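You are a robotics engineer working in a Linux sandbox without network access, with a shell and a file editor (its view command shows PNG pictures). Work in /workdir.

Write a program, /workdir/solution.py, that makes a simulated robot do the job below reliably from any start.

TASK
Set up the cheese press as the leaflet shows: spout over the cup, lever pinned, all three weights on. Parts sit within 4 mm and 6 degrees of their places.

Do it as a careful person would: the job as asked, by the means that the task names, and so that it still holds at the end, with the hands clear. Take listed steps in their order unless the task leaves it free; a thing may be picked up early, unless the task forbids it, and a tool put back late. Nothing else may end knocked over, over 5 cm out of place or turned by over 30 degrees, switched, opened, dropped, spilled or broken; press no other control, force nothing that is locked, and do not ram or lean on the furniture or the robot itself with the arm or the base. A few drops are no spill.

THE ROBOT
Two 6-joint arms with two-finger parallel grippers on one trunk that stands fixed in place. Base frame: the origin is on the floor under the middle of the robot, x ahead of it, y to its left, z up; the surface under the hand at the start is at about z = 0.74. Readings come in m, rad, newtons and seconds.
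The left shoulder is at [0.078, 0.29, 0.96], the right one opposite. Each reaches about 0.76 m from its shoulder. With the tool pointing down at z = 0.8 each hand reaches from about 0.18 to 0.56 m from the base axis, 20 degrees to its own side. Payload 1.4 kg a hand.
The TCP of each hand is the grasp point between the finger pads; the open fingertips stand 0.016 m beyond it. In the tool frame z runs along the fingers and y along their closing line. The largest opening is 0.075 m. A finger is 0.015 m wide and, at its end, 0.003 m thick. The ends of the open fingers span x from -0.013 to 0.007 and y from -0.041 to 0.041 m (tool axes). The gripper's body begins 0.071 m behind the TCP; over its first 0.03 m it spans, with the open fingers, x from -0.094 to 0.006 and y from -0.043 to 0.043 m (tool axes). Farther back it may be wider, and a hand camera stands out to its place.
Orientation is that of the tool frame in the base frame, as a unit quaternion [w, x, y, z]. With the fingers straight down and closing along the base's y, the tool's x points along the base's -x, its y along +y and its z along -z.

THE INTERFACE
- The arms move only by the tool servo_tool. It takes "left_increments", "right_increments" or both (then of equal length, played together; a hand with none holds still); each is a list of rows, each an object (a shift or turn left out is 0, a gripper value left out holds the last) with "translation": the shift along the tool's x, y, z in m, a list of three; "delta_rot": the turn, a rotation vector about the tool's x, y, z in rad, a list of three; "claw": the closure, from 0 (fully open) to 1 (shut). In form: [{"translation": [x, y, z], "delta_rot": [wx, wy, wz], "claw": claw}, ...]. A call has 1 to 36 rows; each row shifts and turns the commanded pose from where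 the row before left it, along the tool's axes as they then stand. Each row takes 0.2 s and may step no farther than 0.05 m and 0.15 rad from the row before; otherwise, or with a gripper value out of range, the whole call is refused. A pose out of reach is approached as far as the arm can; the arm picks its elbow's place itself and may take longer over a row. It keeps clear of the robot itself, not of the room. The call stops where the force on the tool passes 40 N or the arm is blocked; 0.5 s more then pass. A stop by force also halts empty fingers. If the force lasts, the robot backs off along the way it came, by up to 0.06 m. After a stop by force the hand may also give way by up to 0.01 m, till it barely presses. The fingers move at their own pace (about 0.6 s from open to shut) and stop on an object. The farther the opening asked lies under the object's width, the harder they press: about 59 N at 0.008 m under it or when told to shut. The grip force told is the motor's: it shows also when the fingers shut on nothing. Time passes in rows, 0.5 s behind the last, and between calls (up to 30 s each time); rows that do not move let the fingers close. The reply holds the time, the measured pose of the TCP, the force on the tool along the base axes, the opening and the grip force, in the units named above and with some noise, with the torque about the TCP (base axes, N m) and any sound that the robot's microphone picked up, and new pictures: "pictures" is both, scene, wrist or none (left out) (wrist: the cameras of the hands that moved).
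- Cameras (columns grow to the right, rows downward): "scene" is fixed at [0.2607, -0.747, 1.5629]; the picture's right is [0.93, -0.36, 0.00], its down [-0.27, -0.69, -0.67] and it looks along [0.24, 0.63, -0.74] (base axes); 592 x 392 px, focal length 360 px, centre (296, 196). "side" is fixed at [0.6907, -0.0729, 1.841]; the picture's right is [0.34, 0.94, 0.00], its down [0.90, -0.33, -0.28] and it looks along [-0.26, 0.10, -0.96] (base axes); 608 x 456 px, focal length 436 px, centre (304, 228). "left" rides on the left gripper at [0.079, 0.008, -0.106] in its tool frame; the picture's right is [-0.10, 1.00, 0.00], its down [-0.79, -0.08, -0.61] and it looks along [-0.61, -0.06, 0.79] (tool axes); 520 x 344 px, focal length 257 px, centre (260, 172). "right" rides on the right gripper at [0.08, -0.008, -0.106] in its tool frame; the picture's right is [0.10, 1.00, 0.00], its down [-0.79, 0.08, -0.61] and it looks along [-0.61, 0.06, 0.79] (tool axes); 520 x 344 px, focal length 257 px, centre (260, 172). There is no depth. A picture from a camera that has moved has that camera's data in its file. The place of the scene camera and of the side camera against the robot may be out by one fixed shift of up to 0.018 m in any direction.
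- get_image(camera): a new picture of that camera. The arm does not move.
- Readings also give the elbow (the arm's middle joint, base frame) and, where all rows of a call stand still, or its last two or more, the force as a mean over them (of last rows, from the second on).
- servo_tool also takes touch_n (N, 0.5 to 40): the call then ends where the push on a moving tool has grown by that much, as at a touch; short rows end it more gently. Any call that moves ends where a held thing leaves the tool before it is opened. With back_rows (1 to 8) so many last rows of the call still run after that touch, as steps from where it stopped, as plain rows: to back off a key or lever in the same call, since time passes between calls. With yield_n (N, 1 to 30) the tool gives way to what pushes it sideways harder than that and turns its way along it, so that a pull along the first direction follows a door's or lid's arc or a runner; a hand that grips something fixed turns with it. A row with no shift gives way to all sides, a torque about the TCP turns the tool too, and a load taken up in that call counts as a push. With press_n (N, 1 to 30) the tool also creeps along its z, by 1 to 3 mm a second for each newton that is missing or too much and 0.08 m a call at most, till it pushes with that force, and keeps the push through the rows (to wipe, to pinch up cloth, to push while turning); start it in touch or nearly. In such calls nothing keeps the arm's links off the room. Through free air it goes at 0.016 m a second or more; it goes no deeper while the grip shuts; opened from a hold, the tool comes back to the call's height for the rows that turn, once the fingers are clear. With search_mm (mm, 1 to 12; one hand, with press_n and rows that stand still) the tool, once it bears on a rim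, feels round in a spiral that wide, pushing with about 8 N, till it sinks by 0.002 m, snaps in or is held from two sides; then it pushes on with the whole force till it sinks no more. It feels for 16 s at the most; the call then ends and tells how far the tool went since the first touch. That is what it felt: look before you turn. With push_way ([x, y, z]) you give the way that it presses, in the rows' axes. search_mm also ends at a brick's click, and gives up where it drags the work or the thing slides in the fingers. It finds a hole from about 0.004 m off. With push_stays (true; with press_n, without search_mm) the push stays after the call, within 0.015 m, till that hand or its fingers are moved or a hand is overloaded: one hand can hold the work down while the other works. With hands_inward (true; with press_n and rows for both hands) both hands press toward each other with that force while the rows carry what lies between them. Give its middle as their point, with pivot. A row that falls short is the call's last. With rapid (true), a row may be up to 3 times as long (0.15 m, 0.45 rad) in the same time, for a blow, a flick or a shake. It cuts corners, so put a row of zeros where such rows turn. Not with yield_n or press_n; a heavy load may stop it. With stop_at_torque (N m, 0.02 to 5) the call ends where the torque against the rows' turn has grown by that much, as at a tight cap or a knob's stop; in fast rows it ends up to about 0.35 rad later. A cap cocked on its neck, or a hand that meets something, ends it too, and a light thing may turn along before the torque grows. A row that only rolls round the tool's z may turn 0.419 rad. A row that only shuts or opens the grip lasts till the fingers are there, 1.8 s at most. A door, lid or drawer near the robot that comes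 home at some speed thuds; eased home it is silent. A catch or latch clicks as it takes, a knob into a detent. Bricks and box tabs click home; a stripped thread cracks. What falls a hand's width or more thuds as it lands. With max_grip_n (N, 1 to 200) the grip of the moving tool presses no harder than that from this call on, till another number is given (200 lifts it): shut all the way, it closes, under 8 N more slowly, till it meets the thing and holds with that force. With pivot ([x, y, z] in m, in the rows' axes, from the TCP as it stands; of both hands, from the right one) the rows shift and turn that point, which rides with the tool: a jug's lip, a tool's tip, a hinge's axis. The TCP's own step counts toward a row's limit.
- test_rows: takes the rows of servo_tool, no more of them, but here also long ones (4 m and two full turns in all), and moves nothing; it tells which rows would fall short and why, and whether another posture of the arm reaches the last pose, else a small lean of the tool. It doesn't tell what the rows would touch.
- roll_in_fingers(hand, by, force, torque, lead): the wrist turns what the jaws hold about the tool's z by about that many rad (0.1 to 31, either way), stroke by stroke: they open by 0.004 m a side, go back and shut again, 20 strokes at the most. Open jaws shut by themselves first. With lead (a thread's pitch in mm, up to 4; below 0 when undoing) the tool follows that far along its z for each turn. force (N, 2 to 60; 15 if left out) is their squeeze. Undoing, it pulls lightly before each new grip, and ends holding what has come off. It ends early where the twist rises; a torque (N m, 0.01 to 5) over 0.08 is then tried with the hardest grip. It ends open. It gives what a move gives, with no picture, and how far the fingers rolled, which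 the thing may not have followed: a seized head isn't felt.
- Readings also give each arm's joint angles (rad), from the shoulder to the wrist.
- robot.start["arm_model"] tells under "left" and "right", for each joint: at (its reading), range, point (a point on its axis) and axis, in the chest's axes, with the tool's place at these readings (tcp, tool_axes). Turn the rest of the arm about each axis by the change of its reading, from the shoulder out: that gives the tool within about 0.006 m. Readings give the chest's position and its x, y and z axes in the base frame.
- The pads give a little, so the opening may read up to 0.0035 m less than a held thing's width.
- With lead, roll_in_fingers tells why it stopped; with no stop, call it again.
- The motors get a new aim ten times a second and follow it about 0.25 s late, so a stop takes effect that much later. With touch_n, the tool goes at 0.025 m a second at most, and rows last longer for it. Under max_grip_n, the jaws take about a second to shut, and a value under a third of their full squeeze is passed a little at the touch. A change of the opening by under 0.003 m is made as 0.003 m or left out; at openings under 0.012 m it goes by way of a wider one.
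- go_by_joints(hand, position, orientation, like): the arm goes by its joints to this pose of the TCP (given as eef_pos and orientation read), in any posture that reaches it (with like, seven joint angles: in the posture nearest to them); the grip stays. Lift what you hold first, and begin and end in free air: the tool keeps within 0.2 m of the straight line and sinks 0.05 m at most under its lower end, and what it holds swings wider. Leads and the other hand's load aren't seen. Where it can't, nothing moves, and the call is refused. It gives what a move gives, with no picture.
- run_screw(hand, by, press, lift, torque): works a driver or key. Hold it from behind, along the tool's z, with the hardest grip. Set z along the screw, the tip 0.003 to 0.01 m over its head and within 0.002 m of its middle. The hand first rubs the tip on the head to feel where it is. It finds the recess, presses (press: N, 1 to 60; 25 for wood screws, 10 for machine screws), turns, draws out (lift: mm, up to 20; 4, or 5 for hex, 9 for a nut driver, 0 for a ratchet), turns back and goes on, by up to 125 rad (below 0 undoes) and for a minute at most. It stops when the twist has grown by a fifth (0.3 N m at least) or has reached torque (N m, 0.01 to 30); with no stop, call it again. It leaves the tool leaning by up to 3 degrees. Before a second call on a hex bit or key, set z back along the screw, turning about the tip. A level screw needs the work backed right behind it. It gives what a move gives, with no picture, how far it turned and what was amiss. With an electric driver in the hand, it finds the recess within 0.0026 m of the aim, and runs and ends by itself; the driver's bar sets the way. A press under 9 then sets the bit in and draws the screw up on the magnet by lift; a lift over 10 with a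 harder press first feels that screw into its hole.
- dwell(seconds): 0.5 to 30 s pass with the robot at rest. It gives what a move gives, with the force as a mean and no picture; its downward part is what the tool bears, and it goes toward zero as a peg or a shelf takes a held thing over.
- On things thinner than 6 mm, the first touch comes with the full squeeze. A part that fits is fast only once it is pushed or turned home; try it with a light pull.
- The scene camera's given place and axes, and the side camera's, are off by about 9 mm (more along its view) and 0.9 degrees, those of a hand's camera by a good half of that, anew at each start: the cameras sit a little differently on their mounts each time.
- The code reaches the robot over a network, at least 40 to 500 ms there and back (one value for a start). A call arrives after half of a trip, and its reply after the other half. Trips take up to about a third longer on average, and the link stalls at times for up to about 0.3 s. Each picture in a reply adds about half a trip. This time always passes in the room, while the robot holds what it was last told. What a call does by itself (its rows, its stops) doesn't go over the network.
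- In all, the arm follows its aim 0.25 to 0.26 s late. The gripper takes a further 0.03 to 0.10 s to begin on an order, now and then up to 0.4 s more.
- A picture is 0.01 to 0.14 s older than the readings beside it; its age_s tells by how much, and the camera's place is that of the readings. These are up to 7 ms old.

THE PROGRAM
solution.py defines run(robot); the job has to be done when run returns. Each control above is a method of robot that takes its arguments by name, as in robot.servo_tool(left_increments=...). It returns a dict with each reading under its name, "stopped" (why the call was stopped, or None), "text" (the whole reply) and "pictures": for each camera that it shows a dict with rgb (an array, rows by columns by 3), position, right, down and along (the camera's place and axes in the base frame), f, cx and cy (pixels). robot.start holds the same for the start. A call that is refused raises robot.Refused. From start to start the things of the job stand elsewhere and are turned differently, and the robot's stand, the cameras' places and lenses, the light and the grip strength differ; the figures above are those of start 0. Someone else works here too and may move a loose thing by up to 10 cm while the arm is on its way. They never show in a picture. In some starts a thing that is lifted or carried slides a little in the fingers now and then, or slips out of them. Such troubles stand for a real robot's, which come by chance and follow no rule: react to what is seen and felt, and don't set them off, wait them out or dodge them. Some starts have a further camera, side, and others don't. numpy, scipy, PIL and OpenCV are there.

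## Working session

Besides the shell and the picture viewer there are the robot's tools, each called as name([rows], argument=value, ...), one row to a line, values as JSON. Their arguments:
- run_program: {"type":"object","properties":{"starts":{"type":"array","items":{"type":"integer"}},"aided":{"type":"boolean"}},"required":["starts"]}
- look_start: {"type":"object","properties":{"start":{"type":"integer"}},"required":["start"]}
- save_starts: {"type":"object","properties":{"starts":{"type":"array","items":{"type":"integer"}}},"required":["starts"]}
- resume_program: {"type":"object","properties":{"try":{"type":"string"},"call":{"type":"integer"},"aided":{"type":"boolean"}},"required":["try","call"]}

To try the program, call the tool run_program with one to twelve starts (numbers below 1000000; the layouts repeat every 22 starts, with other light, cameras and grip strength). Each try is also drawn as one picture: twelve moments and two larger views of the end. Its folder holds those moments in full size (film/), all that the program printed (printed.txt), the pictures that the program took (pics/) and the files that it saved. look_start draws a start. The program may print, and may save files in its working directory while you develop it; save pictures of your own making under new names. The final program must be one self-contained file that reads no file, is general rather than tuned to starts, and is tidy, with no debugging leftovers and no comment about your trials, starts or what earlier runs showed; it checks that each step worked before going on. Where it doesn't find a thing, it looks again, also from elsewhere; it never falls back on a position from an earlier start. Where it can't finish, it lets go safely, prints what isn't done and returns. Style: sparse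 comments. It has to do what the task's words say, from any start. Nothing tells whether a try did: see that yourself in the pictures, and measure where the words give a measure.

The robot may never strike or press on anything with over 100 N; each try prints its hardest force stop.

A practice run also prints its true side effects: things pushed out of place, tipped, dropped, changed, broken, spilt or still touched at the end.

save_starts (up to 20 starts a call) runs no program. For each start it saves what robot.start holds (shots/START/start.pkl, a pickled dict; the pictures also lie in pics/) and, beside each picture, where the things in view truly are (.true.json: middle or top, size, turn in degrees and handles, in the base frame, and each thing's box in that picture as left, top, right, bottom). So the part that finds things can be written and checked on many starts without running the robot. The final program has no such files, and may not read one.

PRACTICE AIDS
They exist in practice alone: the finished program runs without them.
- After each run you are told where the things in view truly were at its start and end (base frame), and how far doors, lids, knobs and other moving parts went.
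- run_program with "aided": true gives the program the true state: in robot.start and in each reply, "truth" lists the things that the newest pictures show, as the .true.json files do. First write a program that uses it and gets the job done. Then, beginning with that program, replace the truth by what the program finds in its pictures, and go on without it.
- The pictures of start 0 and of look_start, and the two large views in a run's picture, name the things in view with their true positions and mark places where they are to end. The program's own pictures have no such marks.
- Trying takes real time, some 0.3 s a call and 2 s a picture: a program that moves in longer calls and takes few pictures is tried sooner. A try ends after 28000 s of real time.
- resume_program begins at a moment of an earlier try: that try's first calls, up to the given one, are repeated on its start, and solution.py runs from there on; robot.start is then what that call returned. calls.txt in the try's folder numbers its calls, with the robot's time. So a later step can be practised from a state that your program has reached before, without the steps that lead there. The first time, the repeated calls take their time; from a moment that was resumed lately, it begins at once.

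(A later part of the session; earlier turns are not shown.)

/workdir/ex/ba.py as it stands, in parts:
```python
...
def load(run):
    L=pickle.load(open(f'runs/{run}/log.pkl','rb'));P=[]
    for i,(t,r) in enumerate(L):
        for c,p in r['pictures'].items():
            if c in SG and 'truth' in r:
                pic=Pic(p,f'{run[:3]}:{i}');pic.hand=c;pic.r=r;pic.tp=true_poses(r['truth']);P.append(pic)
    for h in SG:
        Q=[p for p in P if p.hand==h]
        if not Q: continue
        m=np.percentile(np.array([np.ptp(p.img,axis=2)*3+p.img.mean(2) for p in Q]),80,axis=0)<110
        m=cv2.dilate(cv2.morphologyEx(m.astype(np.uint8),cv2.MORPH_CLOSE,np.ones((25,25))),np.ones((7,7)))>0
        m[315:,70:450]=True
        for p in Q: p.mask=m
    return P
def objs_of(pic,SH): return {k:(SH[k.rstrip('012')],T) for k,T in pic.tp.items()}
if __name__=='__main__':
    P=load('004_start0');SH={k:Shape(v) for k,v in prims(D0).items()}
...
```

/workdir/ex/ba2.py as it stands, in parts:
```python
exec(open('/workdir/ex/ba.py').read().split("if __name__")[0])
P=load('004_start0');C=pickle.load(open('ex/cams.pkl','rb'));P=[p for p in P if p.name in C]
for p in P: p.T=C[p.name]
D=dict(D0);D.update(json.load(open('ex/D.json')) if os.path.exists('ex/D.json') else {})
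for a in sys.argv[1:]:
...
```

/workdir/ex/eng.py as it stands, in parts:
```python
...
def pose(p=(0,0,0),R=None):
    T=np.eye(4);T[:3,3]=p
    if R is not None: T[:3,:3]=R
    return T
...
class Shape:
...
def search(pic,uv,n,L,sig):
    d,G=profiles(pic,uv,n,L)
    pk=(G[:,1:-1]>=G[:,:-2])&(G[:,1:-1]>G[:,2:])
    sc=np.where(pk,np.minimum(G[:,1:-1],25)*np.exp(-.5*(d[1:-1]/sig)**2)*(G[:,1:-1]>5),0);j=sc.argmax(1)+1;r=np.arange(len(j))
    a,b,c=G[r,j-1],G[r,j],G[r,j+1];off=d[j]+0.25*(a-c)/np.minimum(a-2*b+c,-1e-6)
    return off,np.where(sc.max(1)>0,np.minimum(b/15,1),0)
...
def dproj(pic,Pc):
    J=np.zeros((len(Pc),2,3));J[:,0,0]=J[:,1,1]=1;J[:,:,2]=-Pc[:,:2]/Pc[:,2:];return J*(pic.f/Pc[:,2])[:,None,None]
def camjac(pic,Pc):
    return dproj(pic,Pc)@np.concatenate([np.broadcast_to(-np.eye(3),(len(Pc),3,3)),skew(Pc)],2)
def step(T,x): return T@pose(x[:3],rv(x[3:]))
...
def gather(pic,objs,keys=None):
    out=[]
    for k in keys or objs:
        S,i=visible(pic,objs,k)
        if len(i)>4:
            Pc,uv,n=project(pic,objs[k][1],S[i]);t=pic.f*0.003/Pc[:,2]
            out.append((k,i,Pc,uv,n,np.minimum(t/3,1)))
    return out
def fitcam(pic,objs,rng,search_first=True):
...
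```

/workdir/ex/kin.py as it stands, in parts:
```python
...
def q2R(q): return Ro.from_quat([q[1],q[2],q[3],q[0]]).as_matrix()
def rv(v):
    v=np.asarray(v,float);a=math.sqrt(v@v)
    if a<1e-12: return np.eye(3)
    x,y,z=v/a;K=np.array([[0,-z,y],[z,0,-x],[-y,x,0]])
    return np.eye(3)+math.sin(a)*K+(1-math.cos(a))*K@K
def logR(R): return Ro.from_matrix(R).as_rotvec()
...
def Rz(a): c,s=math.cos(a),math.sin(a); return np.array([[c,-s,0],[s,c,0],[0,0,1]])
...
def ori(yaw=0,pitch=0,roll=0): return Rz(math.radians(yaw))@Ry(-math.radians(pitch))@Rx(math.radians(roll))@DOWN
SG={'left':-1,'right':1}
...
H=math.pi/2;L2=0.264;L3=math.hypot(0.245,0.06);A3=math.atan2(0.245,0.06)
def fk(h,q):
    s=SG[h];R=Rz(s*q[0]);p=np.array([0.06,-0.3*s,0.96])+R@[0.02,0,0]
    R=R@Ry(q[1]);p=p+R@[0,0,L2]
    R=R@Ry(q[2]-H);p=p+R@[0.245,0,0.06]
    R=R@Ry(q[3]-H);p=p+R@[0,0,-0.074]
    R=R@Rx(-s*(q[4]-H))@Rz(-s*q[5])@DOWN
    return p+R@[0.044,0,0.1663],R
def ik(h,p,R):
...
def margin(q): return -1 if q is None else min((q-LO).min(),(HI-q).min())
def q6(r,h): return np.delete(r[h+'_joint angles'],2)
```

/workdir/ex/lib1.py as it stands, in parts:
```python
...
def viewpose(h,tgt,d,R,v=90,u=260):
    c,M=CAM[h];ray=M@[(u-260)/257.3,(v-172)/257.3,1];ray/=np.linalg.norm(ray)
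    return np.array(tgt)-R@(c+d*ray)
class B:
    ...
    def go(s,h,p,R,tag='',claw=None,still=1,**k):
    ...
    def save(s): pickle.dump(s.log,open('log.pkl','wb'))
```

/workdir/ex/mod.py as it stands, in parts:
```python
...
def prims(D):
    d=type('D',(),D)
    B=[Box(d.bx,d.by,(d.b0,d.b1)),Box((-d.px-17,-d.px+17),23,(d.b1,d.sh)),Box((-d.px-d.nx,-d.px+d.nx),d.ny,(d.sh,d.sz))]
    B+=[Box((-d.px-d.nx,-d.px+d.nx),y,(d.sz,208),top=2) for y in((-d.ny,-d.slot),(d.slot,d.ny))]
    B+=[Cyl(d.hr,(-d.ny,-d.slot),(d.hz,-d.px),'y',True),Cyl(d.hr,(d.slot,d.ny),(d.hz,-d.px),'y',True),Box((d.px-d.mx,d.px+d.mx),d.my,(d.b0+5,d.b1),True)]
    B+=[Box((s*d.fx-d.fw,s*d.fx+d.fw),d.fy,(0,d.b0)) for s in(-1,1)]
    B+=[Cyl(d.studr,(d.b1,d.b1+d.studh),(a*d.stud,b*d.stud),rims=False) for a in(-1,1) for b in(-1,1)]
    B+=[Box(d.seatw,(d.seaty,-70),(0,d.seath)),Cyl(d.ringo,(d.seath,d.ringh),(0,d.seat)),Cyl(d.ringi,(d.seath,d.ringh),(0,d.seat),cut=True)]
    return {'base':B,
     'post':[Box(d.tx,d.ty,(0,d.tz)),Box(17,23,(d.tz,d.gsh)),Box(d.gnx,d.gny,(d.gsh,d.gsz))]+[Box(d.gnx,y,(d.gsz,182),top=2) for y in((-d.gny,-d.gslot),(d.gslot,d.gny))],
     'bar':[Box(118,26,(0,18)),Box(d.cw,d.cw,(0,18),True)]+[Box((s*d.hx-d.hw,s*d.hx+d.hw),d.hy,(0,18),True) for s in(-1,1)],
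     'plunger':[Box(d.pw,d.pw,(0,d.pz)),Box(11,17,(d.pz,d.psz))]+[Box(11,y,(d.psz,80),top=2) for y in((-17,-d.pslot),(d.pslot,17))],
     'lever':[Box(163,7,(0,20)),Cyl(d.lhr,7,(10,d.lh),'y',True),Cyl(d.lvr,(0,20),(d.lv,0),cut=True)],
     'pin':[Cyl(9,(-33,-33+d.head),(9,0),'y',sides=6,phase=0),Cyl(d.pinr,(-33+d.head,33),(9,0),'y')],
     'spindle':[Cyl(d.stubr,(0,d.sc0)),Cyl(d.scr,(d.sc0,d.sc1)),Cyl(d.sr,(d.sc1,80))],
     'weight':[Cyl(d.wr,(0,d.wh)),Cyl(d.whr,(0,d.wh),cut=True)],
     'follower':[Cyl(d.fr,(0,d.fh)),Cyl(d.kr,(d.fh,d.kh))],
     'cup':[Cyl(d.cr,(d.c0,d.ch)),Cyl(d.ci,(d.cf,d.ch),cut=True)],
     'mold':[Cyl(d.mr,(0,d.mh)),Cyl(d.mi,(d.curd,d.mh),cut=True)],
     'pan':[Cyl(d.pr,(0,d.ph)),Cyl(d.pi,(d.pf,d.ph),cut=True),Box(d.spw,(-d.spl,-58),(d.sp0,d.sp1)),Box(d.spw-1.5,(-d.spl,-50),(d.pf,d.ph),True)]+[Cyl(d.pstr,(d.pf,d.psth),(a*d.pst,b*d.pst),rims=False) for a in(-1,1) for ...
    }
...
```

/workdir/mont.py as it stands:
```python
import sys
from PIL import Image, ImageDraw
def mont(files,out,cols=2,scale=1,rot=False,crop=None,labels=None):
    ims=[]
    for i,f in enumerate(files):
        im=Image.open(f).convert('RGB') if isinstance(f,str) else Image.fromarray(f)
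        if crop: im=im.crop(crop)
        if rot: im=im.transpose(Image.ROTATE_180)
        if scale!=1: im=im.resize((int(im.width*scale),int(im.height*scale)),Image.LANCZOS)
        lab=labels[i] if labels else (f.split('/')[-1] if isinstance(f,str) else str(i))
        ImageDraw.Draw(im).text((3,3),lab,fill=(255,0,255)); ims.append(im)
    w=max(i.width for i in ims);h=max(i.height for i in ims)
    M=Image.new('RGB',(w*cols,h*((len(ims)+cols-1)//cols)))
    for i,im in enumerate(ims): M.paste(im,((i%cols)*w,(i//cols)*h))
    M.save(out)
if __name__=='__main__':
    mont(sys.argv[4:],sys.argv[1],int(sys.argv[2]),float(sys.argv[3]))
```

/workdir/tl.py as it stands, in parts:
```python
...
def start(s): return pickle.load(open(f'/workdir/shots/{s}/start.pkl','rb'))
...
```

```bash
cd /workdir; python3 - <<'E'
import pickle
L=pickle.load(open('runs/004_start0/log.pkl','rb'))
for i in (4,8,9,14):
    r=L[i][1];print(i,r['stopped'],[ (k,v) for k,v in r.items() if 'reach' in k or 'sound' in k],r['right_eef_pos'],r['right_orientation'])
E
cat ex/kin.py ex/lib1.py > solution.py; cat >> solution.py <<'E'
def run(robot):
    b=B(robot);rng=np.random.default_rng(1)
    T={t['name']:t for t in robot.start['truth']};c=np.array(T['cheese press base']['centre'])+[0.0315,0,-0.03]
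    b.go('left',[0.30,0.42,0.99],ori(20,10))
    for h in('right','left'):
        s=SG[h]
        for w in(0,0.35,0.7,1): b.go(h,[0.33,-0.42*s,0.97],ori(-10*s,-5),'claw',claw=w,still=3,pictures='wrist')
        b.go(h,[0.33,-0.35*s,1.0],ori(0,10),'',claw=0)
        n=0
        az=math.degrees(math.atan2(c[1]+0.3*s,c[0]-0.06))
        while n<16:
            R=ori(az+rng.uniform(-50,50),rng.uniform(0,50),rng.uniform(-25,25))
            p=viewpose(h,c+[0,-0.02*s,0],rng.uniform(0.24,0.33),R,v=rng.uniform(70,130))
            if p[2]<0.985 or p[0]<0.3 or p[1]*s>0.15 or margin(ik(h,p,R))<0.1: continue
            b.go(h,p,R,'rand',pictures='wrist');n+=1
        R=ori(az-10*s,30)
        p=c+[-0.10,-0.10*s,0.17]
        b.go(h,p,R,'small',pictures='wrist')
        for ax in range(3):
            for d in(1,1,2,-1,-1,-1,-3):
                p=p+np.eye(3)[ax]*d*1e-3;b.go(h,p,R,'small',still=0,pictures='wrist')
        b.go(h,[0.30,-0.42*s,0.99],ori(-20*s,10))
    b.save()
E
```

```text
4 None [('right hand out of reach, approached as far as the arm can', "row 8 (row 8: the arm would meet the robot's body; short by 0.002 m and 0.087 rad)")] [0.253, -0.0319, 0.8074] [0.221, -0.311, 0.919, 0.103]
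8 None [('right hand out of reach, approached as far as the arm can', "row 11 (row 11: the arm would meet the robot's body; short by 0.002 m and 0.07 rad)")] [0.2174, -0.236, 0.7761] [0.059, -0.401, 0.909, 0.1]
9 None [('right hand out of reach, approached as far as the arm can', "row 17 (row 17: the arm would meet the robot's body; short by 0.002 m and 0.087 rad)")] [0.2013, -0.2421, 0.7793] [0.002, 0.283, 0.958, -0.036]
14 stopped in row 3 (right hand): the force on the tool passed its limit at 40 N (the readings are from after the stop); the commanded pose is now the measured one [] [0.299, -0.2389, 0.7739] [0.068, -0.154, 0.982, 0.083]
```

run_program(starts=[0,5,14], aided=true)

```text
start 0: the program ran to its end; ended at 138 s after 89 calls; force stops 0; side effects: none; picture: runs/005_start0/film.png
truly, at the start (base frame, m): cheese press base middle [0.456, 0.08, 0.844], turned -93.0 degrees; whey cup middle [0.269, 0.141, 0.757], turned 34.0 degrees; drip pan middle [0.362, 0.351, 0.75], turned -96.0 degrees; curd mold middle [0.565, 0.394, 0.77], turned -19.0 degrees; follower middle [0.263, -0.025, 0.757], turned -35.0 degrees; guide post middle [0.659, -0.431, 0.831], turned -35.0 degrees; cross bar middle [0.355, -0.249, 0.749], turned -84.0 degrees; plunger middle [0.581, -0.417, 0.78], turned 13.0 degrees; press lever middle [0.431, -0.242, 0.75], turned -86.0 degrees; pivot pin middle [0.259, 0.057, 0.749], turned -86.0 degrees; weight spindle middle [0.568, -0.108, 0.78], turned 150.0 degrees; iron weight middle [0.252, -0.152, 0.748], turned -16.0 degrees; iron weight middle [0.267, -0.25, 0.748], turned -92.0 degrees; iron weight middle [0.281, -0.43, 0.748], turned -65.0 degrees
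truly, at the end (base frame, m): cheese press base middle [0.456, 0.08, 0.844], turned -93.0 degrees; whey cup middle [0.269, 0.141, 0.757], turned 34.0 degrees; drip pan middle [0.362, 0.351, 0.75], turned -96.0 degrees; curd mold middle [0.565, 0.394, 0.77], turned -19.0 degrees; follower middle [0.263, -0.025, 0.757], turned -35.0 degrees; guide post middle [0.659, -0.431, 0.831], turned -35.0 degrees; cross bar middle [0.355, -0.249, 0.749], turned -84.0 degrees; plunger middle [0.581, -0.417, 0.78], turned 13.0 degrees; press lever middle [0.431, -0.242, 0.75], turned -86.0 degrees; pivot pin middle [0.259, 0.057, 0.749], turned -86.0 degrees; weight spindle middle [0.568, -0.108, 0.78], turned 150.0 degrees; iron weight middle [0.252, -0.152, 0.748], turned -16.0 degrees; iron weight middle [0.267, -0.25, 0.748], turned -92.0 degrees; iron weight middle [0.281, -0.43, 0.748], turned -65.0 degrees
08.4 []
63 rand left err mm [-0.2  0.2  1.7] deg [ 0.2 -0.7  0.1] None F [-1.6, 0.0, -0.8] t 110.8 []
64 rand left err mm [-0.1  0.6  0.9] deg [ 0.3 -0.4 -0.3] None F [-2.9, 1.2, -0.4] t 112.2 []
65 rand left err mm [ 0.9 -0.5  0.9] deg [-0.2 -0.1  0. ] None F [0.6, 0.1, -0.2] t 114.0 []
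66 rand left err mm [ 0.2 -1.6 -2.2] deg [0.1 0.4 0.3] None F [1.5, -0.8, 0.9] t 116.0 []
67 small left err mm [-0.5 -1.5 -0.9] deg [ 0.2  0.3 -0.2] None F [1.3, -0.4, 0.2] t 118.8 []
68 small left err mm [-1.2 -0.8 -0.8] deg [ 0.2  0.3 -0.1] None F [-0.4, -0.6, 0.1] t 119.6 []
69 small left err mm [-1.4 -0.7  0.1] deg [ 0.2  0.3 -0.1] None F [-1.3, -0.4, -0.8] t 120.4 []
70 small left err mm [-1.5 -0.4  0.1] deg [ 0.1  0.2 -0. ] None F [-1.2, -0.4, -0.1] t 121.2 []
71 small left err mm [-0.5 -0.4  0.2] deg [0.1 0.2 0.1] None F [-0.6, 0.0, -0.8] t 122.0 []
72 small left err mm [ 0.4 -0.4  0.2] deg [0.1 0.2 0.1] None F [0.3, -0.6, 0.2] t 122.8 []
73 small left err mm [ 0.6 -0.6 -0.6] deg [0.3 0.3 0. ] None F [1.4, 0.1, 0.7] t 123.7 []
74 small left err mm [ 1.3 -0.3 -0.4] deg [ 0.1  0.2 -0. ] None F [0.9, 0.2, 0.0] t 124.5 []
75 small left err mm [ 0.8 -1.2 -1.1] deg [ 0.2  0.3 -0.1] None F [-0.1, -0.5, -1.2] t 125.2 []
76 small left err mm [ 1.1 -0.8 -1.8] deg [0.2 0.3 0.1] None F [1.1, -1.1, 0.3] t 126.0 []
77 small left err mm [ 1.2 -1.9 -0.9] deg [0.2 0.2 0.1] None F [1.8, 0.5, 1.2] t 126.9 []
78 small left err mm [ 1.4 -0.6 -0.9] deg [0.2 0.2 0.1] None F [0.0, -0.2, -1.1] t 127.7 []
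79 small left err mm [ 1.1 -0.3 -0.9] deg [0.2 0.2 0.1] None F [0.5, 0.7, 1.2] t 128.5 []
80 small left err mm [ 0.7  0.2 -0.9] deg [ 0.1  0.3 -0. ] None F [0.6, 1.0, -0.2] t 129.3 []
81 small left err mm [-0.   0.3 -0.9] deg [ 0.1  0.3 -0. ] None F [-2.1, 1.6, -1.6] t 130.1 []
82 small left err mm [ 0.1  0.3 -0.9] deg [ 0.1  0.2 -0. ] None F [-1.6, 1.4, -1.7] t 130.8 []
83 small left err mm [ 0.6  0.4 -0.2] deg [ 0.1  0.1 -0. ] None F [-2.4, 1.4, -1.4] t 131.6 []
84 small left err mm [ 1.1  1.5 -0.5] deg [0.1 0.1 0.1] None F [0.4, 0.0, -0.6] t 132.4 []
85 small left err mm [0.5 0.6 0.1] deg [0.2 0.2 0.1] None F [0.5, -0.4, 0.2] t 133.2 []
86 small left err mm [0.8 0.3 1.1] deg [ 0.1  0.1 -0. ] None F [0.1, 0.0, -0.3] t 134.1 []
87 small left err mm [0.8 0.2 1.5] deg [ 0.1  0.1 -0. ] None F [2.1, 0.1, 1.1] t 134.8 []
88 small left err mm [0.9 0.4 1.5] deg [0.1 0.1 0.1] None F [-0.3, 0.3, 1.0] t 135.6 []
89  left err mm [-0.1  0.3  0.7] deg [0.3 0.3 0.1] None F [-0.1, -0.7, -0.5] t 138.4 []

start 5: the program ran to its end; ended at 182 s after 89 calls; force stops 0; side effects: none; picture: runs/005_start5/film.png
truly, at the start (base frame, m): cheese press base middle [0.46, -0.02, 0.844], turned -93.0 degrees; whey cup middle [0.289, 0.08, 0.757], turned -78.0 degrees; drip pan middle [0.35, 0.277, 0.75], turned -154.0 degrees; curd mold middle [0.577, 0.266, 0.77], turned -70.0 degrees; follower middle [0.274, -0.135, 0.757], turned 103.0 degrees; guide post middle [0.519, -0.533, 0.831], turned -108.0 degrees; cross bar middle [0.377, -0.379, 0.749], turned -96.0 degrees; plunger middle [0.614, 0.034, 0.78], turned 167.0 degrees; press lever middle [0.453, -0.362, 0.75], turned -85.0 degrees; pivot pin middle [0.221, 0.094, 0.749], turned 2.0 degrees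; weight spindle middle [0.601, -0.228, 0.78], turned 77.0 degrees; iron weight middle [0.261, -0.305, 0.748], turned -103.0 degrees; iron weight middle [0.303, -0.557, 0.748], turned 45.0 degrees; iron weight middle [0.28, -0.419, 0.748], turned 113.0 degrees
truly, at the end (base frame, m): cheese press base middle [0.46, -0.02, 0.844], turned -93.0 degrees; whey cup middle [0.289, 0.08, 0.757], turned -78.0 degrees; drip pan middle [0.35, 0.277, 0.75], turned -154.0 degrees; curd mold middle [0.577, 0.266, 0.77], turned -70.0 degrees; follower middle [0.274, -0.135, 0.757], turned 103.0 degrees; guide post middle [0.519, -0.533, 0.831], turned -108.0 degrees; cross bar middle [0.377, -0.379, 0.749], turned -96.0 degrees; plunger middle [0.614, 0.034, 0.78], turned 167.0 degrees; press lever middle [0.453, -0.362, 0.75], turned -85.0 degrees; pivot pin middle [0.221, 0.094, 0.749], turned 2.0 degrees; weight spindle middle [0.601, -0.228, 0.78], turned 77.0 degrees; iron weight middle [0.261, -0.305, 0.748], turned -103.0 degrees; iron weight middle [0.303, -0.557, 0.748], turned 45.0 degrees; iron weight middle [0.28, -0.419, 0.748], turned 113.0 degrees
 1.3] deg [-0.1 -0.4 -0.3] None F [1.9, 0.5, 1.3] t 138.8 []
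64 rand left err mm [-1.1 -0.2 -2. ] deg [0.1 0.5 0. ] None F [-1.9, 2.2, -1.4] t 141.8 []
65 rand left err mm [-0.3  0.7 -2. ] deg [ 0.2  0.3 -0.1] None F [1.7, -0.3, 0.7] t 143.9 []
66 rand left err mm [-0.2 -0.7  1.1] deg [ 0.1 -0.5  0. ] None F [3.1, -3.0, 2.0] t 147.0 []
67 small left err mm [-0.1  0.5 -1. ] deg [ 0.1  0.4 -0.6] None F [1.6, -1.0, 1.0] t 150.5 []
68 small left err mm [-1.   0.5 -1.1] deg [ 0.1  0.4 -0.6] None F [1.7, 0.0, 0.0] t 151.8 []
69 small left err mm [-1.7  0.7 -0.9] deg [ 0.1  0.4 -0.6] None F [-0.1, 0.5, -0.2] t 153.1 []
70 small left err mm [-2.   1.3  0.1] deg [-0.   0.2 -0.4] None F [-1.0, 0.5, -0.6] t 154.4 []
71 small left err mm [-1.3  0.7  0.4] deg [-0.   0.2 -0.5] None F [-0.7, 1.0, 0.4] t 155.7 []
72 small left err mm [-0.5  0.2  0.4] deg [-0.1  0.1 -0.3] None F [-0.9, 1.3, -0.8] t 157.0 []
73 small left err mm [ 0.2 -0.3  0.6] deg [-0.1  0.1 -0.3] None F [0.6, -0.9, 0.3] t 158.3 []
74 small left err mm [ 0.4 -0.1 -0.9] deg [ 0.1  0.4 -0.3] None F [1.6, -0.2, 1.0] t 159.6 []
75 small left err mm [ 0.3  0.3 -1.5] deg [ 0.1  0.4 -0.2] None F [0.2, 0.1, -0.5] t 160.9 []
76 small left err mm [-0.5 -1.1 -1.1] deg [ 0.1  0.4 -0.2] None F [1.3, -0.7, -0.1] t 162.2 []
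77 small left err mm [-0.5 -0.9 -1. ] deg [ 0.1  0.5 -0.1] None F [0.5, -1.5, 2.0] t 163.5 []
78 small left err mm [-1.3 -0.5 -0.7] deg [ 0.1  0.3 -0.3] None F [4.3, -2.2, 1.5] t 164.8 []
79 small left err mm [-1.2 -0.1 -1. ] deg [ 0.1  0.4 -0.3] None F [-1.7, 1.1, -0.3] t 166.1 []
80 small left err mm [-1.   0.8 -0.8] deg [ 0.1  0.3 -0.3] None F [-2.8, 1.8, -2.1] t 167.4 []
81 small left err mm [-0.6  1.4  0.6] deg [-0.1  0.1 -0.3] None F [-2.8, 3.5, -2.5] t 168.7 []
82 small left err mm [-0.4  1.4  0.7] deg [-0.1  0.1 -0.2] None F [-1.3, 1.0, -0.7] t 170.0 []
83 small left err mm [-0.4  1.4 -0.3] deg [-0.1  0.1 -0.2] None F [-1.1, 0.7, -1.5] t 171.3 []
84 small left err mm [-0.4  0.8 -0.4] deg [-0.1  0.1 -0.2] None F [-0.6, 0.1, -0.8] t 172.6 []
85 small left err mm [-0.4  0.7  0.6] deg [-0.2  0.1 -0.3] None F [-0.5, 1.0, -0.4] t 173.9 []
86 small left err mm [-0.8 -0.2  1.4] deg [-0.3  0.  -0.2] None F [0.0, 0.2, 0.6] t 175.2 []
87 small left err mm [-0.4  0.1  2.5] deg [-0.3  0.  -0.2] None F [1.0, 1.0, 1.0] t 176.5 []
88 small left err mm [0.4 0.7 3.2] deg [-0.1  0.  -0.2] None F [1.0, -0.9, 2.4] t 177.8 []
89  left err mm [ 1.4  1.  -0.7] deg [ 0.5 -0.3  0. ] None F [0.5, -0.3, 1.3] t 181.5 []

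start 14: the program ran to its end; ended at 134 s after 89 calls; force stops 0; side effects: none; picture: runs/005_start14/film.png
truly, at the start (base frame, m): cheese press base middle [0.503, -0.029, 0.844], turned -93.0 degrees; whey cup middle [0.319, 0.102, 0.757], turned 65.0 degrees; drip pan middle [0.498, 0.253, 0.75], turned -27.0 degrees; curd mold middle [0.677, 0.227, 0.77], turned 44.0 degrees; follower middle [0.327, -0.163, 0.757], turned -101.0 degrees; guide post middle [0.551, -0.222, 0.831], turned 170.0 degrees; cross bar middle [0.439, -0.396, 0.749], turned -90.0 degrees; plunger middle [0.665, -0.443, 0.78], turned 164.0 degrees; press lever middle [0.494, -0.372, 0.75], turned -92.0 degrees; pivot pin middle [0.321, -0.042, 0.749], turned -4.0 degrees; weight spindle middle [0.651, -0.22, 0.78], turned 81.0 degrees; iron weight middle [0.306, -0.288, 0.748], turned -85.0 degrees; iron weight middle [0.324, -0.403, 0.748], turned -33.0 degrees; iron weight middle [0.393, -0.581, 0.748], turned 61.0 degrees
truly, at the end (base frame, m): cheese press base middle [0.503, -0.029, 0.844], turned -93.0 degrees; whey cup middle [0.319, 0.102, 0.757], turned 65.0 degrees; drip pan middle [0.498, 0.253, 0.75], turned -27.0 degrees; curd mold middle [0.677, 0.227, 0.77], turned 44.0 degrees; follower middle [0.327, -0.163, 0.757], turned -101.0 degrees; guide post middle [0.551, -0.222, 0.831], turned 170.0 degrees; cross bar middle [0.439, -0.396, 0.749], turned -90.0 degrees; plunger middle [0.665, -0.443, 0.78], turned 164.0 degrees; press lever middle [0.494, -0.372, 0.75], turned -92.0 degrees; pivot pin middle [0.321, -0.042, 0.749], turned -4.0 degrees; weight spindle middle [0.651, -0.22, 0.78], turned 81.0 degrees; iron weight middle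 [0.306, -0.288, 0.748], turned -85.0 degrees; iron weight middle [0.324, -0.403, 0.748], turned -33.0 degrees; iron weight middle [0.393, -0.581, 0.748], turned 61.0 degrees
 err mm [-0.   0.4  1.8] deg [-0.4 -0.1  0.3] None F [-2.5, 1.6, -0.4] t 104.5 []
64 rand left err mm [-0.3 -0.2 -2.7] deg [0.4 0.4 0.1] None F [1.5, -0.9, 0.9] t 106.7 []
65 rand left err mm [-0.7  0.9 -0.6] deg [-0.1  0.2  0.3] None F [3.4, -4.1, 2.3] t 109.4 []
66 rand left err mm [-0.7  0.7 -1.7] deg [ 0.5  0.6 -0.1] None F [1.1, -1.3, 0.7] t 111.0 []
67 small left err mm [-0.4 -1.  -1.8] deg [ 0.6  0.2 -0.1] None F [2.6, -2.1, 1.6] t 113.2 []
68 small left err mm [-1. -0. -2.] deg [ 0.5  0.3 -0. ] None F [-0.6, -0.1, 0.0] t 114.0 []
69 small left err mm [-2.  -0.1 -1.9] deg [ 0.5  0.2 -0. ] None F [-0.2, 0.6, 0.3] t 114.9 []
70 small left err mm [-1.9  0.3 -0.4] deg [ 0.3 -0.1  0.1] None F [-5.6, 2.2, -1.5] t 115.7 []
71 small left err mm [-0.8 -0.2  0.6] deg [ 0.3 -0.1  0.1] None F [-1.3, 0.5, -0.9] t 116.7 []
72 small left err mm [ 0.1 -0.2  0.7] deg [ 0.3 -0.1  0.1] None F [-1.7, 0.1, -0.6] t 117.5 []
73 small left err mm [ 0.9 -0.8  0.5] deg [ 0.3 -0.1 -0.1] None F [1.4, -0.3, 0.7] t 118.3 []
74 small left err mm [ 0.2  0.7 -2.1] deg [ 0.5  0.3 -0. ] None F [2.5, -1.4, 1.5] t 119.1 []
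75 small left err mm [-0.8  0.5 -1.7] deg [ 0.4  0.4 -0.1] None F [1.2, -1.0, 1.0] t 120.0 []
76 small left err mm [-0.7 -0.1 -2.2] deg [ 0.4  0.4 -0.1] None F [1.1, -0.9, 0.5] t 120.8 []
77 small left err mm [-0.4 -0.5 -1.9] deg [0.3 0.3 0.1] None F [1.1, -1.4, 0.1] t 121.6 []
78 small left err mm [-0.6  0.2 -1.7] deg [0.4 0.2 0.1] None F [2.1, -0.9, 0.2] t 122.5 []
79 small left err mm [-1.3  0.3 -1.7] deg [ 0.4  0.3 -0.1] None F [-0.4, -0.1, -0.4] t 123.3 []
80 small left err mm [-1.4  1.2 -1.7] deg [ 0.4  0.3 -0.1] None F [-0.6, -0.6, -0.6] t 124.1 []
81 small left err mm [-0.7  0.5  1.5] deg [-0.  -0.3  0. ] None F [-1.6, 0.9, -1.1] t 124.9 []
82 small left err mm [-0.8  0.8  1. ] deg [ 0.  -0.2 -0. ] None F [-0.6, -0.2, -1.3] t 125.8 []
83 small left err mm [0.1 0.5 0.8] deg [-0.  -0.3  0. ] None F [-1.2, 0.9, -1.6] t 126.6 []
84 small left err mm [-0.1  0.3  1.6] deg [-0.  -0.3  0. ] None F [-2.9, 2.9, -1.4] t 127.4 []
85 small left err mm [0.  0.4 2.6] deg [-0.  -0.3  0. ] None F [-0.1, 0.6, 0.1] t 128.2 []
86 small left err mm [0.1 0.3 3.6] deg [-0.  -0.3  0. ] None F [0.3, 0.2, -0.2] t 129.1 []
87 small left err mm [0.5 0.3 3.8] deg [-0.  -0.3  0. ] None F [0.8, -0.2, 0.2] t 129.9 []
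88 small left err mm [0.1 0.3 3.9] deg [ 0.  -0.2 -0. ] None F [0.4, 0.0, -0.3] t 130.7 []
89  left err mm [ 1.  -0.1  1.1] deg [0.4 0.2 0. ] None F [1.9, 0.1, 0.1] t 134.1 []
```

```bash
cd /workdir; python3 - <<'E'
import json
D=json.load(open('ex/D.json'))
D.update(by=80,b0=18,b1=47.6,px=90,sh=139.7,nx=11,ny=17,slot=7.5,sz=166,hz=187,hr=4.4,mx=11.75,my=17.7,fx=112,fw=17.5,fy=85,stud=46.2,studr=4,seat=-113,seatw=36,seaty=-148,sc0=19,sc1=22,scr=20,lh=-146,lhr=4.4,lv=145,lvr=4.5,c0=0.5)
json.dump(D,open('ex/D.json','w'))
E
sed -i 's/sides=6,phase=0/sides=6,phase=np.pi\/6/' ex/mod.py
cat > ex/ba3.py <<'E'
exec(open('/workdir/ex/ba.py').read().split("if __name__")[0])
from scipy import sparse
D=json.load(open('ex/D.json'));SH={k:Shape(v) for k,v in prims(D).items()}
for run in sys.argv[1:]:
    P=[p for p in load(run) if 'small' in str(p.name) or True]
    L=pickle.load(open(f'runs/{run}/log.pkl','rb'))
    P=[p for p in P if L[int(p.name[4:])][0] in('rand','small')]
    tp={}
    for p in P: tp.update({k:T for k,T in p.tp.items() if not k.startswith('weight') and k!='pin'})
    for p in P: p.tp=tp;p.q=fitcam(p,objs_of(p,SH),rng)
    P=[p for p in P if p.q>0.5];K=list(tp);n=3*len(K)+6*len(P);X=np.zeros((len(K),3));tp0=dict(tp)
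    for Lw in(2.5,2,1.5):
        rows=[]
        for ip,p in enumerate(P):
            objs=objs_of(p,SH)
            for k,i,Pc,uv,nn,w in gather(p,objs):
                off,c=search(p,uv,nn,Lw,Lw*.7);sh,T=objs[k];S=app(inv(T)@p.T,Pc)
                J=np.zeros((len(i),n),np.float32);J[:,3*len(K)+6*ip:][:,:6]=(nn[:,None]@camjac(p,Pc))[:,0]
                g=(nn[:,None]@dproj(p,Pc))[:,0]@(inv(p.T)@T)[:3,:3]
                J[:,3*K.index(k):][:,:3]=np.c_[g[:,:2],g[:,1]*S[:,0]-g[:,0]*S[:,1]];rows.append((sparse.csr_matrix(J),off,w*c))
        J=sparse.vstack([r[0] for r in rows]).astype(float);off,w=[np.concatenate([r[j] for r in rows]) for j in(1,2)]
        pri=np.r_[np.tile([1/.0004**2,1/.0004**2,1/.006**2],len(K)),np.tile([1e3]*3+[100]*3,len(P))];x0=np.r_[-X.ravel(),np.zeros(6*len(P))];x=np.zeros(n)
        for it in range(6):
            W=w/(1+((off-J@x)/(Lw*(.6 if it<2 else .4)))**2)**2;H=(J.T@J.multiply(W[:,None])).toarray()+np.diag(pri);x=np.linalg.solve(H,J.T@(W*off)+pri*x0)
        X+=x[:3*len(K)].reshape(-1,3)
        for j,k in enumerate(K): tp[k]=tp0[k]@pose([X[j,0],X[j,1],0],Rz(X[j,2]))
        for ip,p in enumerate(P): p.T=step(p.T,x[3*len(K)+6*ip:][:6])
    print(run,len(P),np.round([p.q for p in P[:16]],2))
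    pickle.dump([dict(i=int(p.name[4:]),h=p.hand,T=p.T,T0=p.T0,H=H[3*len(K)+6*ip:,3*len(K)+6*ip:][:6,:6],tag=L[int(p.name[4:])][0],q=q6(p.r,p.hand),Tt=pose(p.r[p.hand+'_eef_pos'],q2R(p.r[p.hand+'_orientation'])),qprev=q6(L[int(p.name[4:])-1][1],p.hand),cmd=p.r['cmd'][p.hand]) for ip,p in enumerate(P)],open(f'ex/cam_{run}.pkl','wb'))
E
time python3 ex/ba3.py 005_start0 005_start5 005_start14
cat > ex/err2.py <<'E'
for f in('kin','eng'): exec(open(f'/workdir/ex/{f}.py').read())
import pickle
from scipy.optimize import least_squares
np.set_printoptions(precision=2,suppress=True,linewidth=170)
def offs_base(x,h,d):
    T=pose(*fk(h,d['q']+x[:6]));return pose(T[:3,3]+x[6:9],T[:3,:3])
def full(x,h,d):
    T=pose(*fk(h,d['q']+x[:6]));return pose(T[:3,3]+x[6:9],rv(x[9:12])@T[:3,:3])
def back(x,h,d):
    T=pose(*fk(h,d['q']+x[:6]+x[9:15]*np.sign(d['q']-d['qprev'])));return pose(T[:3,3]+x[6:9],T[:3,:3])
def lin(x,h,d):
    T=pose(*fk(h,d['q']+x[:6]+x[9:15]*(d['q']-[0,.5,1.6,.5,1.57,0])));return pose(T[:3,3]+x[6:9],T[:3,:3])
def ev(model,n,data,h):
    def res(x):
        out=[]
        for d in data:
            E=inv(step(model(x[6:],h,d)@inv(d['Tt'])@d['T0'],x[:6]))@d['T'];out.append(np.r_[E[:3,3]*1e3,np.degrees(logR(E[:3,:3]))*3])
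        return np.r_[np.ravel(out),x[:3]/.01,x[3:6]/.02,x[6:]/.1]
    s=least_squares(res,np.zeros(n+6),loss='soft_l1');r=s.fun[:-n-6].reshape(-1,6)
    print('  %-10s'%model.__name__,'mm',np.sqrt((r[:,:3]**2).mean(0)),'deg',np.sqrt((r[:,3:]**2).mean(0))/3,'cam',s.x[:3]*1e3,np.degrees(s.x[3:6]),'\n       q',np.degrees(s.x[6:12]),'t',s.x[12:15]*1e3,np.degrees(s.x[15:]))
if __name__=='__main__':
  for run in('005_start0','005_start5','005_start14'):
    A=pickle.load(open(f'ex/cam_{run}.pkl','rb'))
    for h in SG:
        data=[d for d in A if d['h']==h and d['tag']=='rand'];print(run,h,len(data))
        ev(offs_base,9,data,h);ev(full,12,data,h);ev(back,15,data,h);ev(lin,15,data,h)
E
python3 ex/err2.py
```

```text
005_start0 76 [0.85 0.84 0.85 0.87 0.86 0.87 0.87 0.85 0.86 0.88 0.9  0.85 0.84 0.85 0.83 0.84]
005_start5 76 [0.82 0.8  0.79 0.77 0.78 0.83 0.8  0.83 0.84 0.82 0.82 0.81 0.87 0.82 0.83 0.82]
005_start14 76 [0.79 0.78 0.78 0.78 0.76 0.76 0.73 0.76 0.76 0.78 0.76 0.75 0.78 0.74 0.78 0.77]
005_start0 left 16
  offs_base  mm [0.48 0.51 0.38] deg [0.1 0.1 0.1] cam [ 0.71 -7.76 -3.61] [ 0.22 -0.22 -0.15] 
       q [ 0.35 -0.17  0.83 -1.49  2.17 -1.2 ] t [-5.26 -3.65  3.04] []
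  full       mm [0.47 0.49 0.36] deg [0.1  0.11 0.1 ] cam [ 0.99 -7.76 -3.65] [ 0.23 -0.22 -0.16] 
       q [ 0.15 -0.11  0.83 -1.48  1.92 -1.01] t [-5.55 -4.37  3.45] [ 0.25 -0.19 -0.33]
  back       mm [0.31 0.39 0.38] deg [0.1  0.08 0.06] cam [ 0.63 -7.43 -4.42] [ 0.2  -0.23 -0.15] 
       q [ 0.39 -0.08  0.69 -1.42  2.2  -1.16] t [-5.02 -3.44  2.21] [-0.11 -0.01 -0.02 -0.01 -0.03 -0.01]
  lin        mm [0.48 0.5  0.37] deg [0.09 0.1  0.09] cam [ 0.71 -6.65 -4.74] [ 0.19 -0.22 -0.15] 
       q [ 0.37 -0.57  1.24 -1.38  2.17 -1.22] t [-3.86 -4.42  2.13] [-0.12 -0.54 -0.75 -0.57 -0.05  0.05]
005_start0 right 16
  offs_base  mm [0.52 0.38 0.41] deg [0.09 0.11 0.09] cam [ 3.06 -6.75 -3.28] [-0.43  0.12 -0.13] 
       q [ 0.48 -0.13 -0.83 -2.95  2.01 -2.55] t [-15.69   4.32  -0.46] []
  full       mm [0.51 0.38 0.38] deg [0.09 0.11 0.07] cam [ 2.93 -7.02 -3.02] [-0.45  0.09 -0.13] 
       q [ 0.26 -0.45 -0.69 -3.35  2.13 -2.51] t [-18.04   5.47  -2.41] [-0.3   0.52  0.33]
  back       mm [0.29 0.48 0.3 ] deg [0.08 0.09 0.04] cam [ 2.66 -5.81 -4.3 ] [-0.47  0.08 -0.14] 
       q [ 0.49  0.01 -0.65 -3.24  1.99 -2.55] t [-16.11   4.3    0.01] [-0.1  -0.   -0.02 -0.02 -0.06 -0.02]
  lin        mm [0.51 0.36 0.39] deg [0.08 0.1  0.07] cam [ 3.04 -6.   -4.32] [-0.43  0.09 -0.14] 
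       q [ 0.48 -0.63 -1.07 -2.    1.97 -2.57] t [-13.53   6.21  -5.17] [-0.01  0.38 -0.19 -0.57 -0.4  -0.08]
005_start5 left 16
  offs_base  mm [0.59 0.41 0.3 ] deg [0.07 0.11 0.09] cam [ 2.89 -0.52  9.88] [-0.35  0.28  0.11] 
       q [-0.04 -0.39  0.44 -0.23  0.5  -0.17] t [-2.6  -1.68 -1.08] []
  full       mm [0.57 0.39 0.27] deg [0.07 0.09 0.09] cam [ 3.27 -0.97 10.42] [-0.34  0.28  0.08] 
       q [-0.22 -0.24  0.43 -0.6  -0.16  0.17] t [-3.93 -0.3   0.42] [ 0.76 -0.25 -0.32]
  back       mm [0.32 0.36 0.31] deg [0.06 0.11 0.05] cam [3.01 0.78 8.24] [-0.38  0.29  0.11] 
       q [-0.03 -0.34  0.03  0.15  0.5  -0.18] t [-2.   -2.3  -4.47] [-0.1  -0.    0.01 -0.02 -0.07 -0.02]
  lin        mm [0.58 0.4  0.31] deg [0.06 0.08 0.08] cam [ 2.93 -0.96 10.21] [-0.34  0.31  0.13] 
       q [-0.18 -0.67  0.01  0.81  0.49 -0.1 ] t [-0.9  -2.33 -4.7 ] [ 0.33  0.33  0.27 -0.27 -0.23 -0.08]
005_start5 right 16
  offs_base  mm [0.55 0.66 0.49] deg [0.11 0.13 0.16] cam [ 4.78 -0.8  11.16] [ 0.13 -0.2  -0.46] 
       q [-0.29  0.05  0.8   1.05 -0.5  -2.01] t [4.54 1.74 5.57] []
  full       mm [0.56 0.59 0.45] deg [0.1  0.11 0.12] cam [ 4.36 -1.2  11.3 ] [ 0.03 -0.2  -0.42] 
       q [-0.46 -0.33  0.86  0.64 -1.11 -1.81] t [3.4  0.77 3.3 ] [-1.01  0.35  0.2 ]
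  back       mm [0.35 0.43 0.31] deg [0.06 0.11 0.11] cam [ 4.87  0.13 10.17] [ 0.05 -0.24 -0.47] 
       q [-0.16  0.32  0.36  1.3  -0.47 -1.95] t [4.53 0.9  4.01] [-0.14 -0.03  0.03 -0.02 -0.1  -0.08]
  lin        mm [0.55 0.63 0.45] deg [0.09 0.11 0.11] cam [4.81 0.28 9.38] [-0.02 -0.22 -0.49] 
       q [ 0.01  0.17  0.08  1.95 -0.51 -2.1 ] t [5.18 2.7  1.28] [-0.66 -0.03 -0.05 -0.28 -0.81 -0.18]
005_start14 left 16
  offs_base  mm [0.61 0.44 0.37] deg [0.11 0.15 0.11] cam [-2.32  1.62  0.36] [-0.14 -0.13 -0.22] 
       q [ 0.4  -0.56 -0.28  3.55  1.36  4.84] t [ 9.86  0.46 -5.64] []
  full       mm [0.6  0.46 0.35] deg [0.11 0.14 0.08] cam [-2.55  1.57  0.47] [-0.11 -0.11 -0.2 ] 
       q [ 0.45 -0.92 -0.24  3.23  1.57  4.69] t [ 8.97  0.97 -8.34] [0.12 0.66 0.12]
  back       mm [0.45 0.38 0.28] deg [0.08 0.14 0.07] cam [-2.5   2.03 -0.59] [-0.24 -0.12 -0.2 ] 
       q [ 0.35  0.08 -0.69  3.4   1.34  4.78] t [ 8.19  1.16 -3.8 ] [-0.12  0.02  0.08  0.03 -0.08 -0.02]
  lin        mm [0.6  0.44 0.37] deg [0.1  0.15 0.08] cam [-2.31  1.67  0.38] [-0.18 -0.13 -0.23] 
       q [ 0.68 -0.02 -0.35  3.26  1.4   4.84] t [ 8.11  1.7  -2.44] [-0.45 -0.38 -0.06 -0.18 -0.46  0.02]
005_start14 right 16
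  offs_base  mm [0.54 0.52 0.34] deg [0.09 0.09 0.12] cam [ 1.23 -0.12 -0.4 ] [-0.15  0.01 -0.01] 
       q [-0.24  0.33  0.76 -1.25  1.36  0.2 ] t [-7.38  4.88  8.79] []
  full       mm [0.53 0.48 0.31] deg [0.08 0.11 0.09] cam [ 1.14 -0.23 -0.37] [-0.14  0.02 -0.01] 
       q [-0.23 -0.35  0.78 -1.72  1.27  0.11] t [-8.69  4.    3.44] [-0.57  0.98 -0.13]
  back       mm [0.39 0.48 0.33] deg [0.07 0.1  0.05] cam [ 1.13  1.04 -2.19] [-0.24 -0.   -0.01] 
       q [-0.19  0.41  0.39 -0.87  1.38  0.24] t [-6.36  5.18  5.67] [-0.09  0.01  0.02  0.01 -0.08 -0.04]
  lin        mm [0.54 0.5  0.33] deg [0.07 0.1  0.08] cam [ 1.17  0.57 -1.13] [-0.2   0.02 -0.01] 
       q [ 0.08  0.73  0.64 -1.48  1.36  0.18] t [-8.64  4.43  9.84] [-0.7  -0.14  0.05  0.03 -0.75 -0.02]
real	2m11.481s
user	2m29.278s
sys	0m2.263s
```

```bash
cd /workdir
python3 - <<'E'
import pickle,numpy as np
from PIL import Image,ImageDraw
L=pickle.load(open('runs/005_start14/log.pkl','rb'))
C=[(i,r) for i,(t,r) in enumerate(L) if t=='claw']
print([(i,r['left_width'],r['right_width']) for i,r in C])
M=Image.new('RGB',(1800,1240))
def g(a): return Image.fromarray((255*(a/255.)**0.5).astype(np.uint8))
for j,k in enumerate((0,1,3,4)):
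    p=list(C[k][1]['pictures'].values())[0]
    im=g(p['rgb']).crop((60,130,460,344)).resize((900,481),Image.BICUBIC);M.paste(im,(j%2*900,j//2*481))
L=pickle.load(open('runs/004_start0/log.pkl','rb'))
M.paste(g(L[28][1]['pictures']['right']['rgb']).transpose(Image.ROTATE_180).crop((0,0,110,110)).resize((275,275),Image.BICUBIC),(0,962))
for j,(s,box) in enumerate([(3,(290,60,400,170)),(1,(390,0,480,90)),(17,(290,70,410,190)),(7,(0,140,170,250)),(14,(270,120,370,220))]):
    im=g(np.array(Image.open(f'shots/{s}/pics/000_scene.png').convert('RGB'))).crop(box).resize((290,275),Image.BICUBIC);M.paste(im,(290+j*300,962))
M.save('v/a.png')
E
```

```text
[(2, 0.0751, 0.0751), (3, 0.0751, 0.049), (4, 0.0751, 0.0229), (5, 0.0751, 0.0), (46, 0.0751, 0.0751), (47, 0.049, 0.0751), (48, 0.0229, 0.0751), (49, 0.0, 0.0751)]
```

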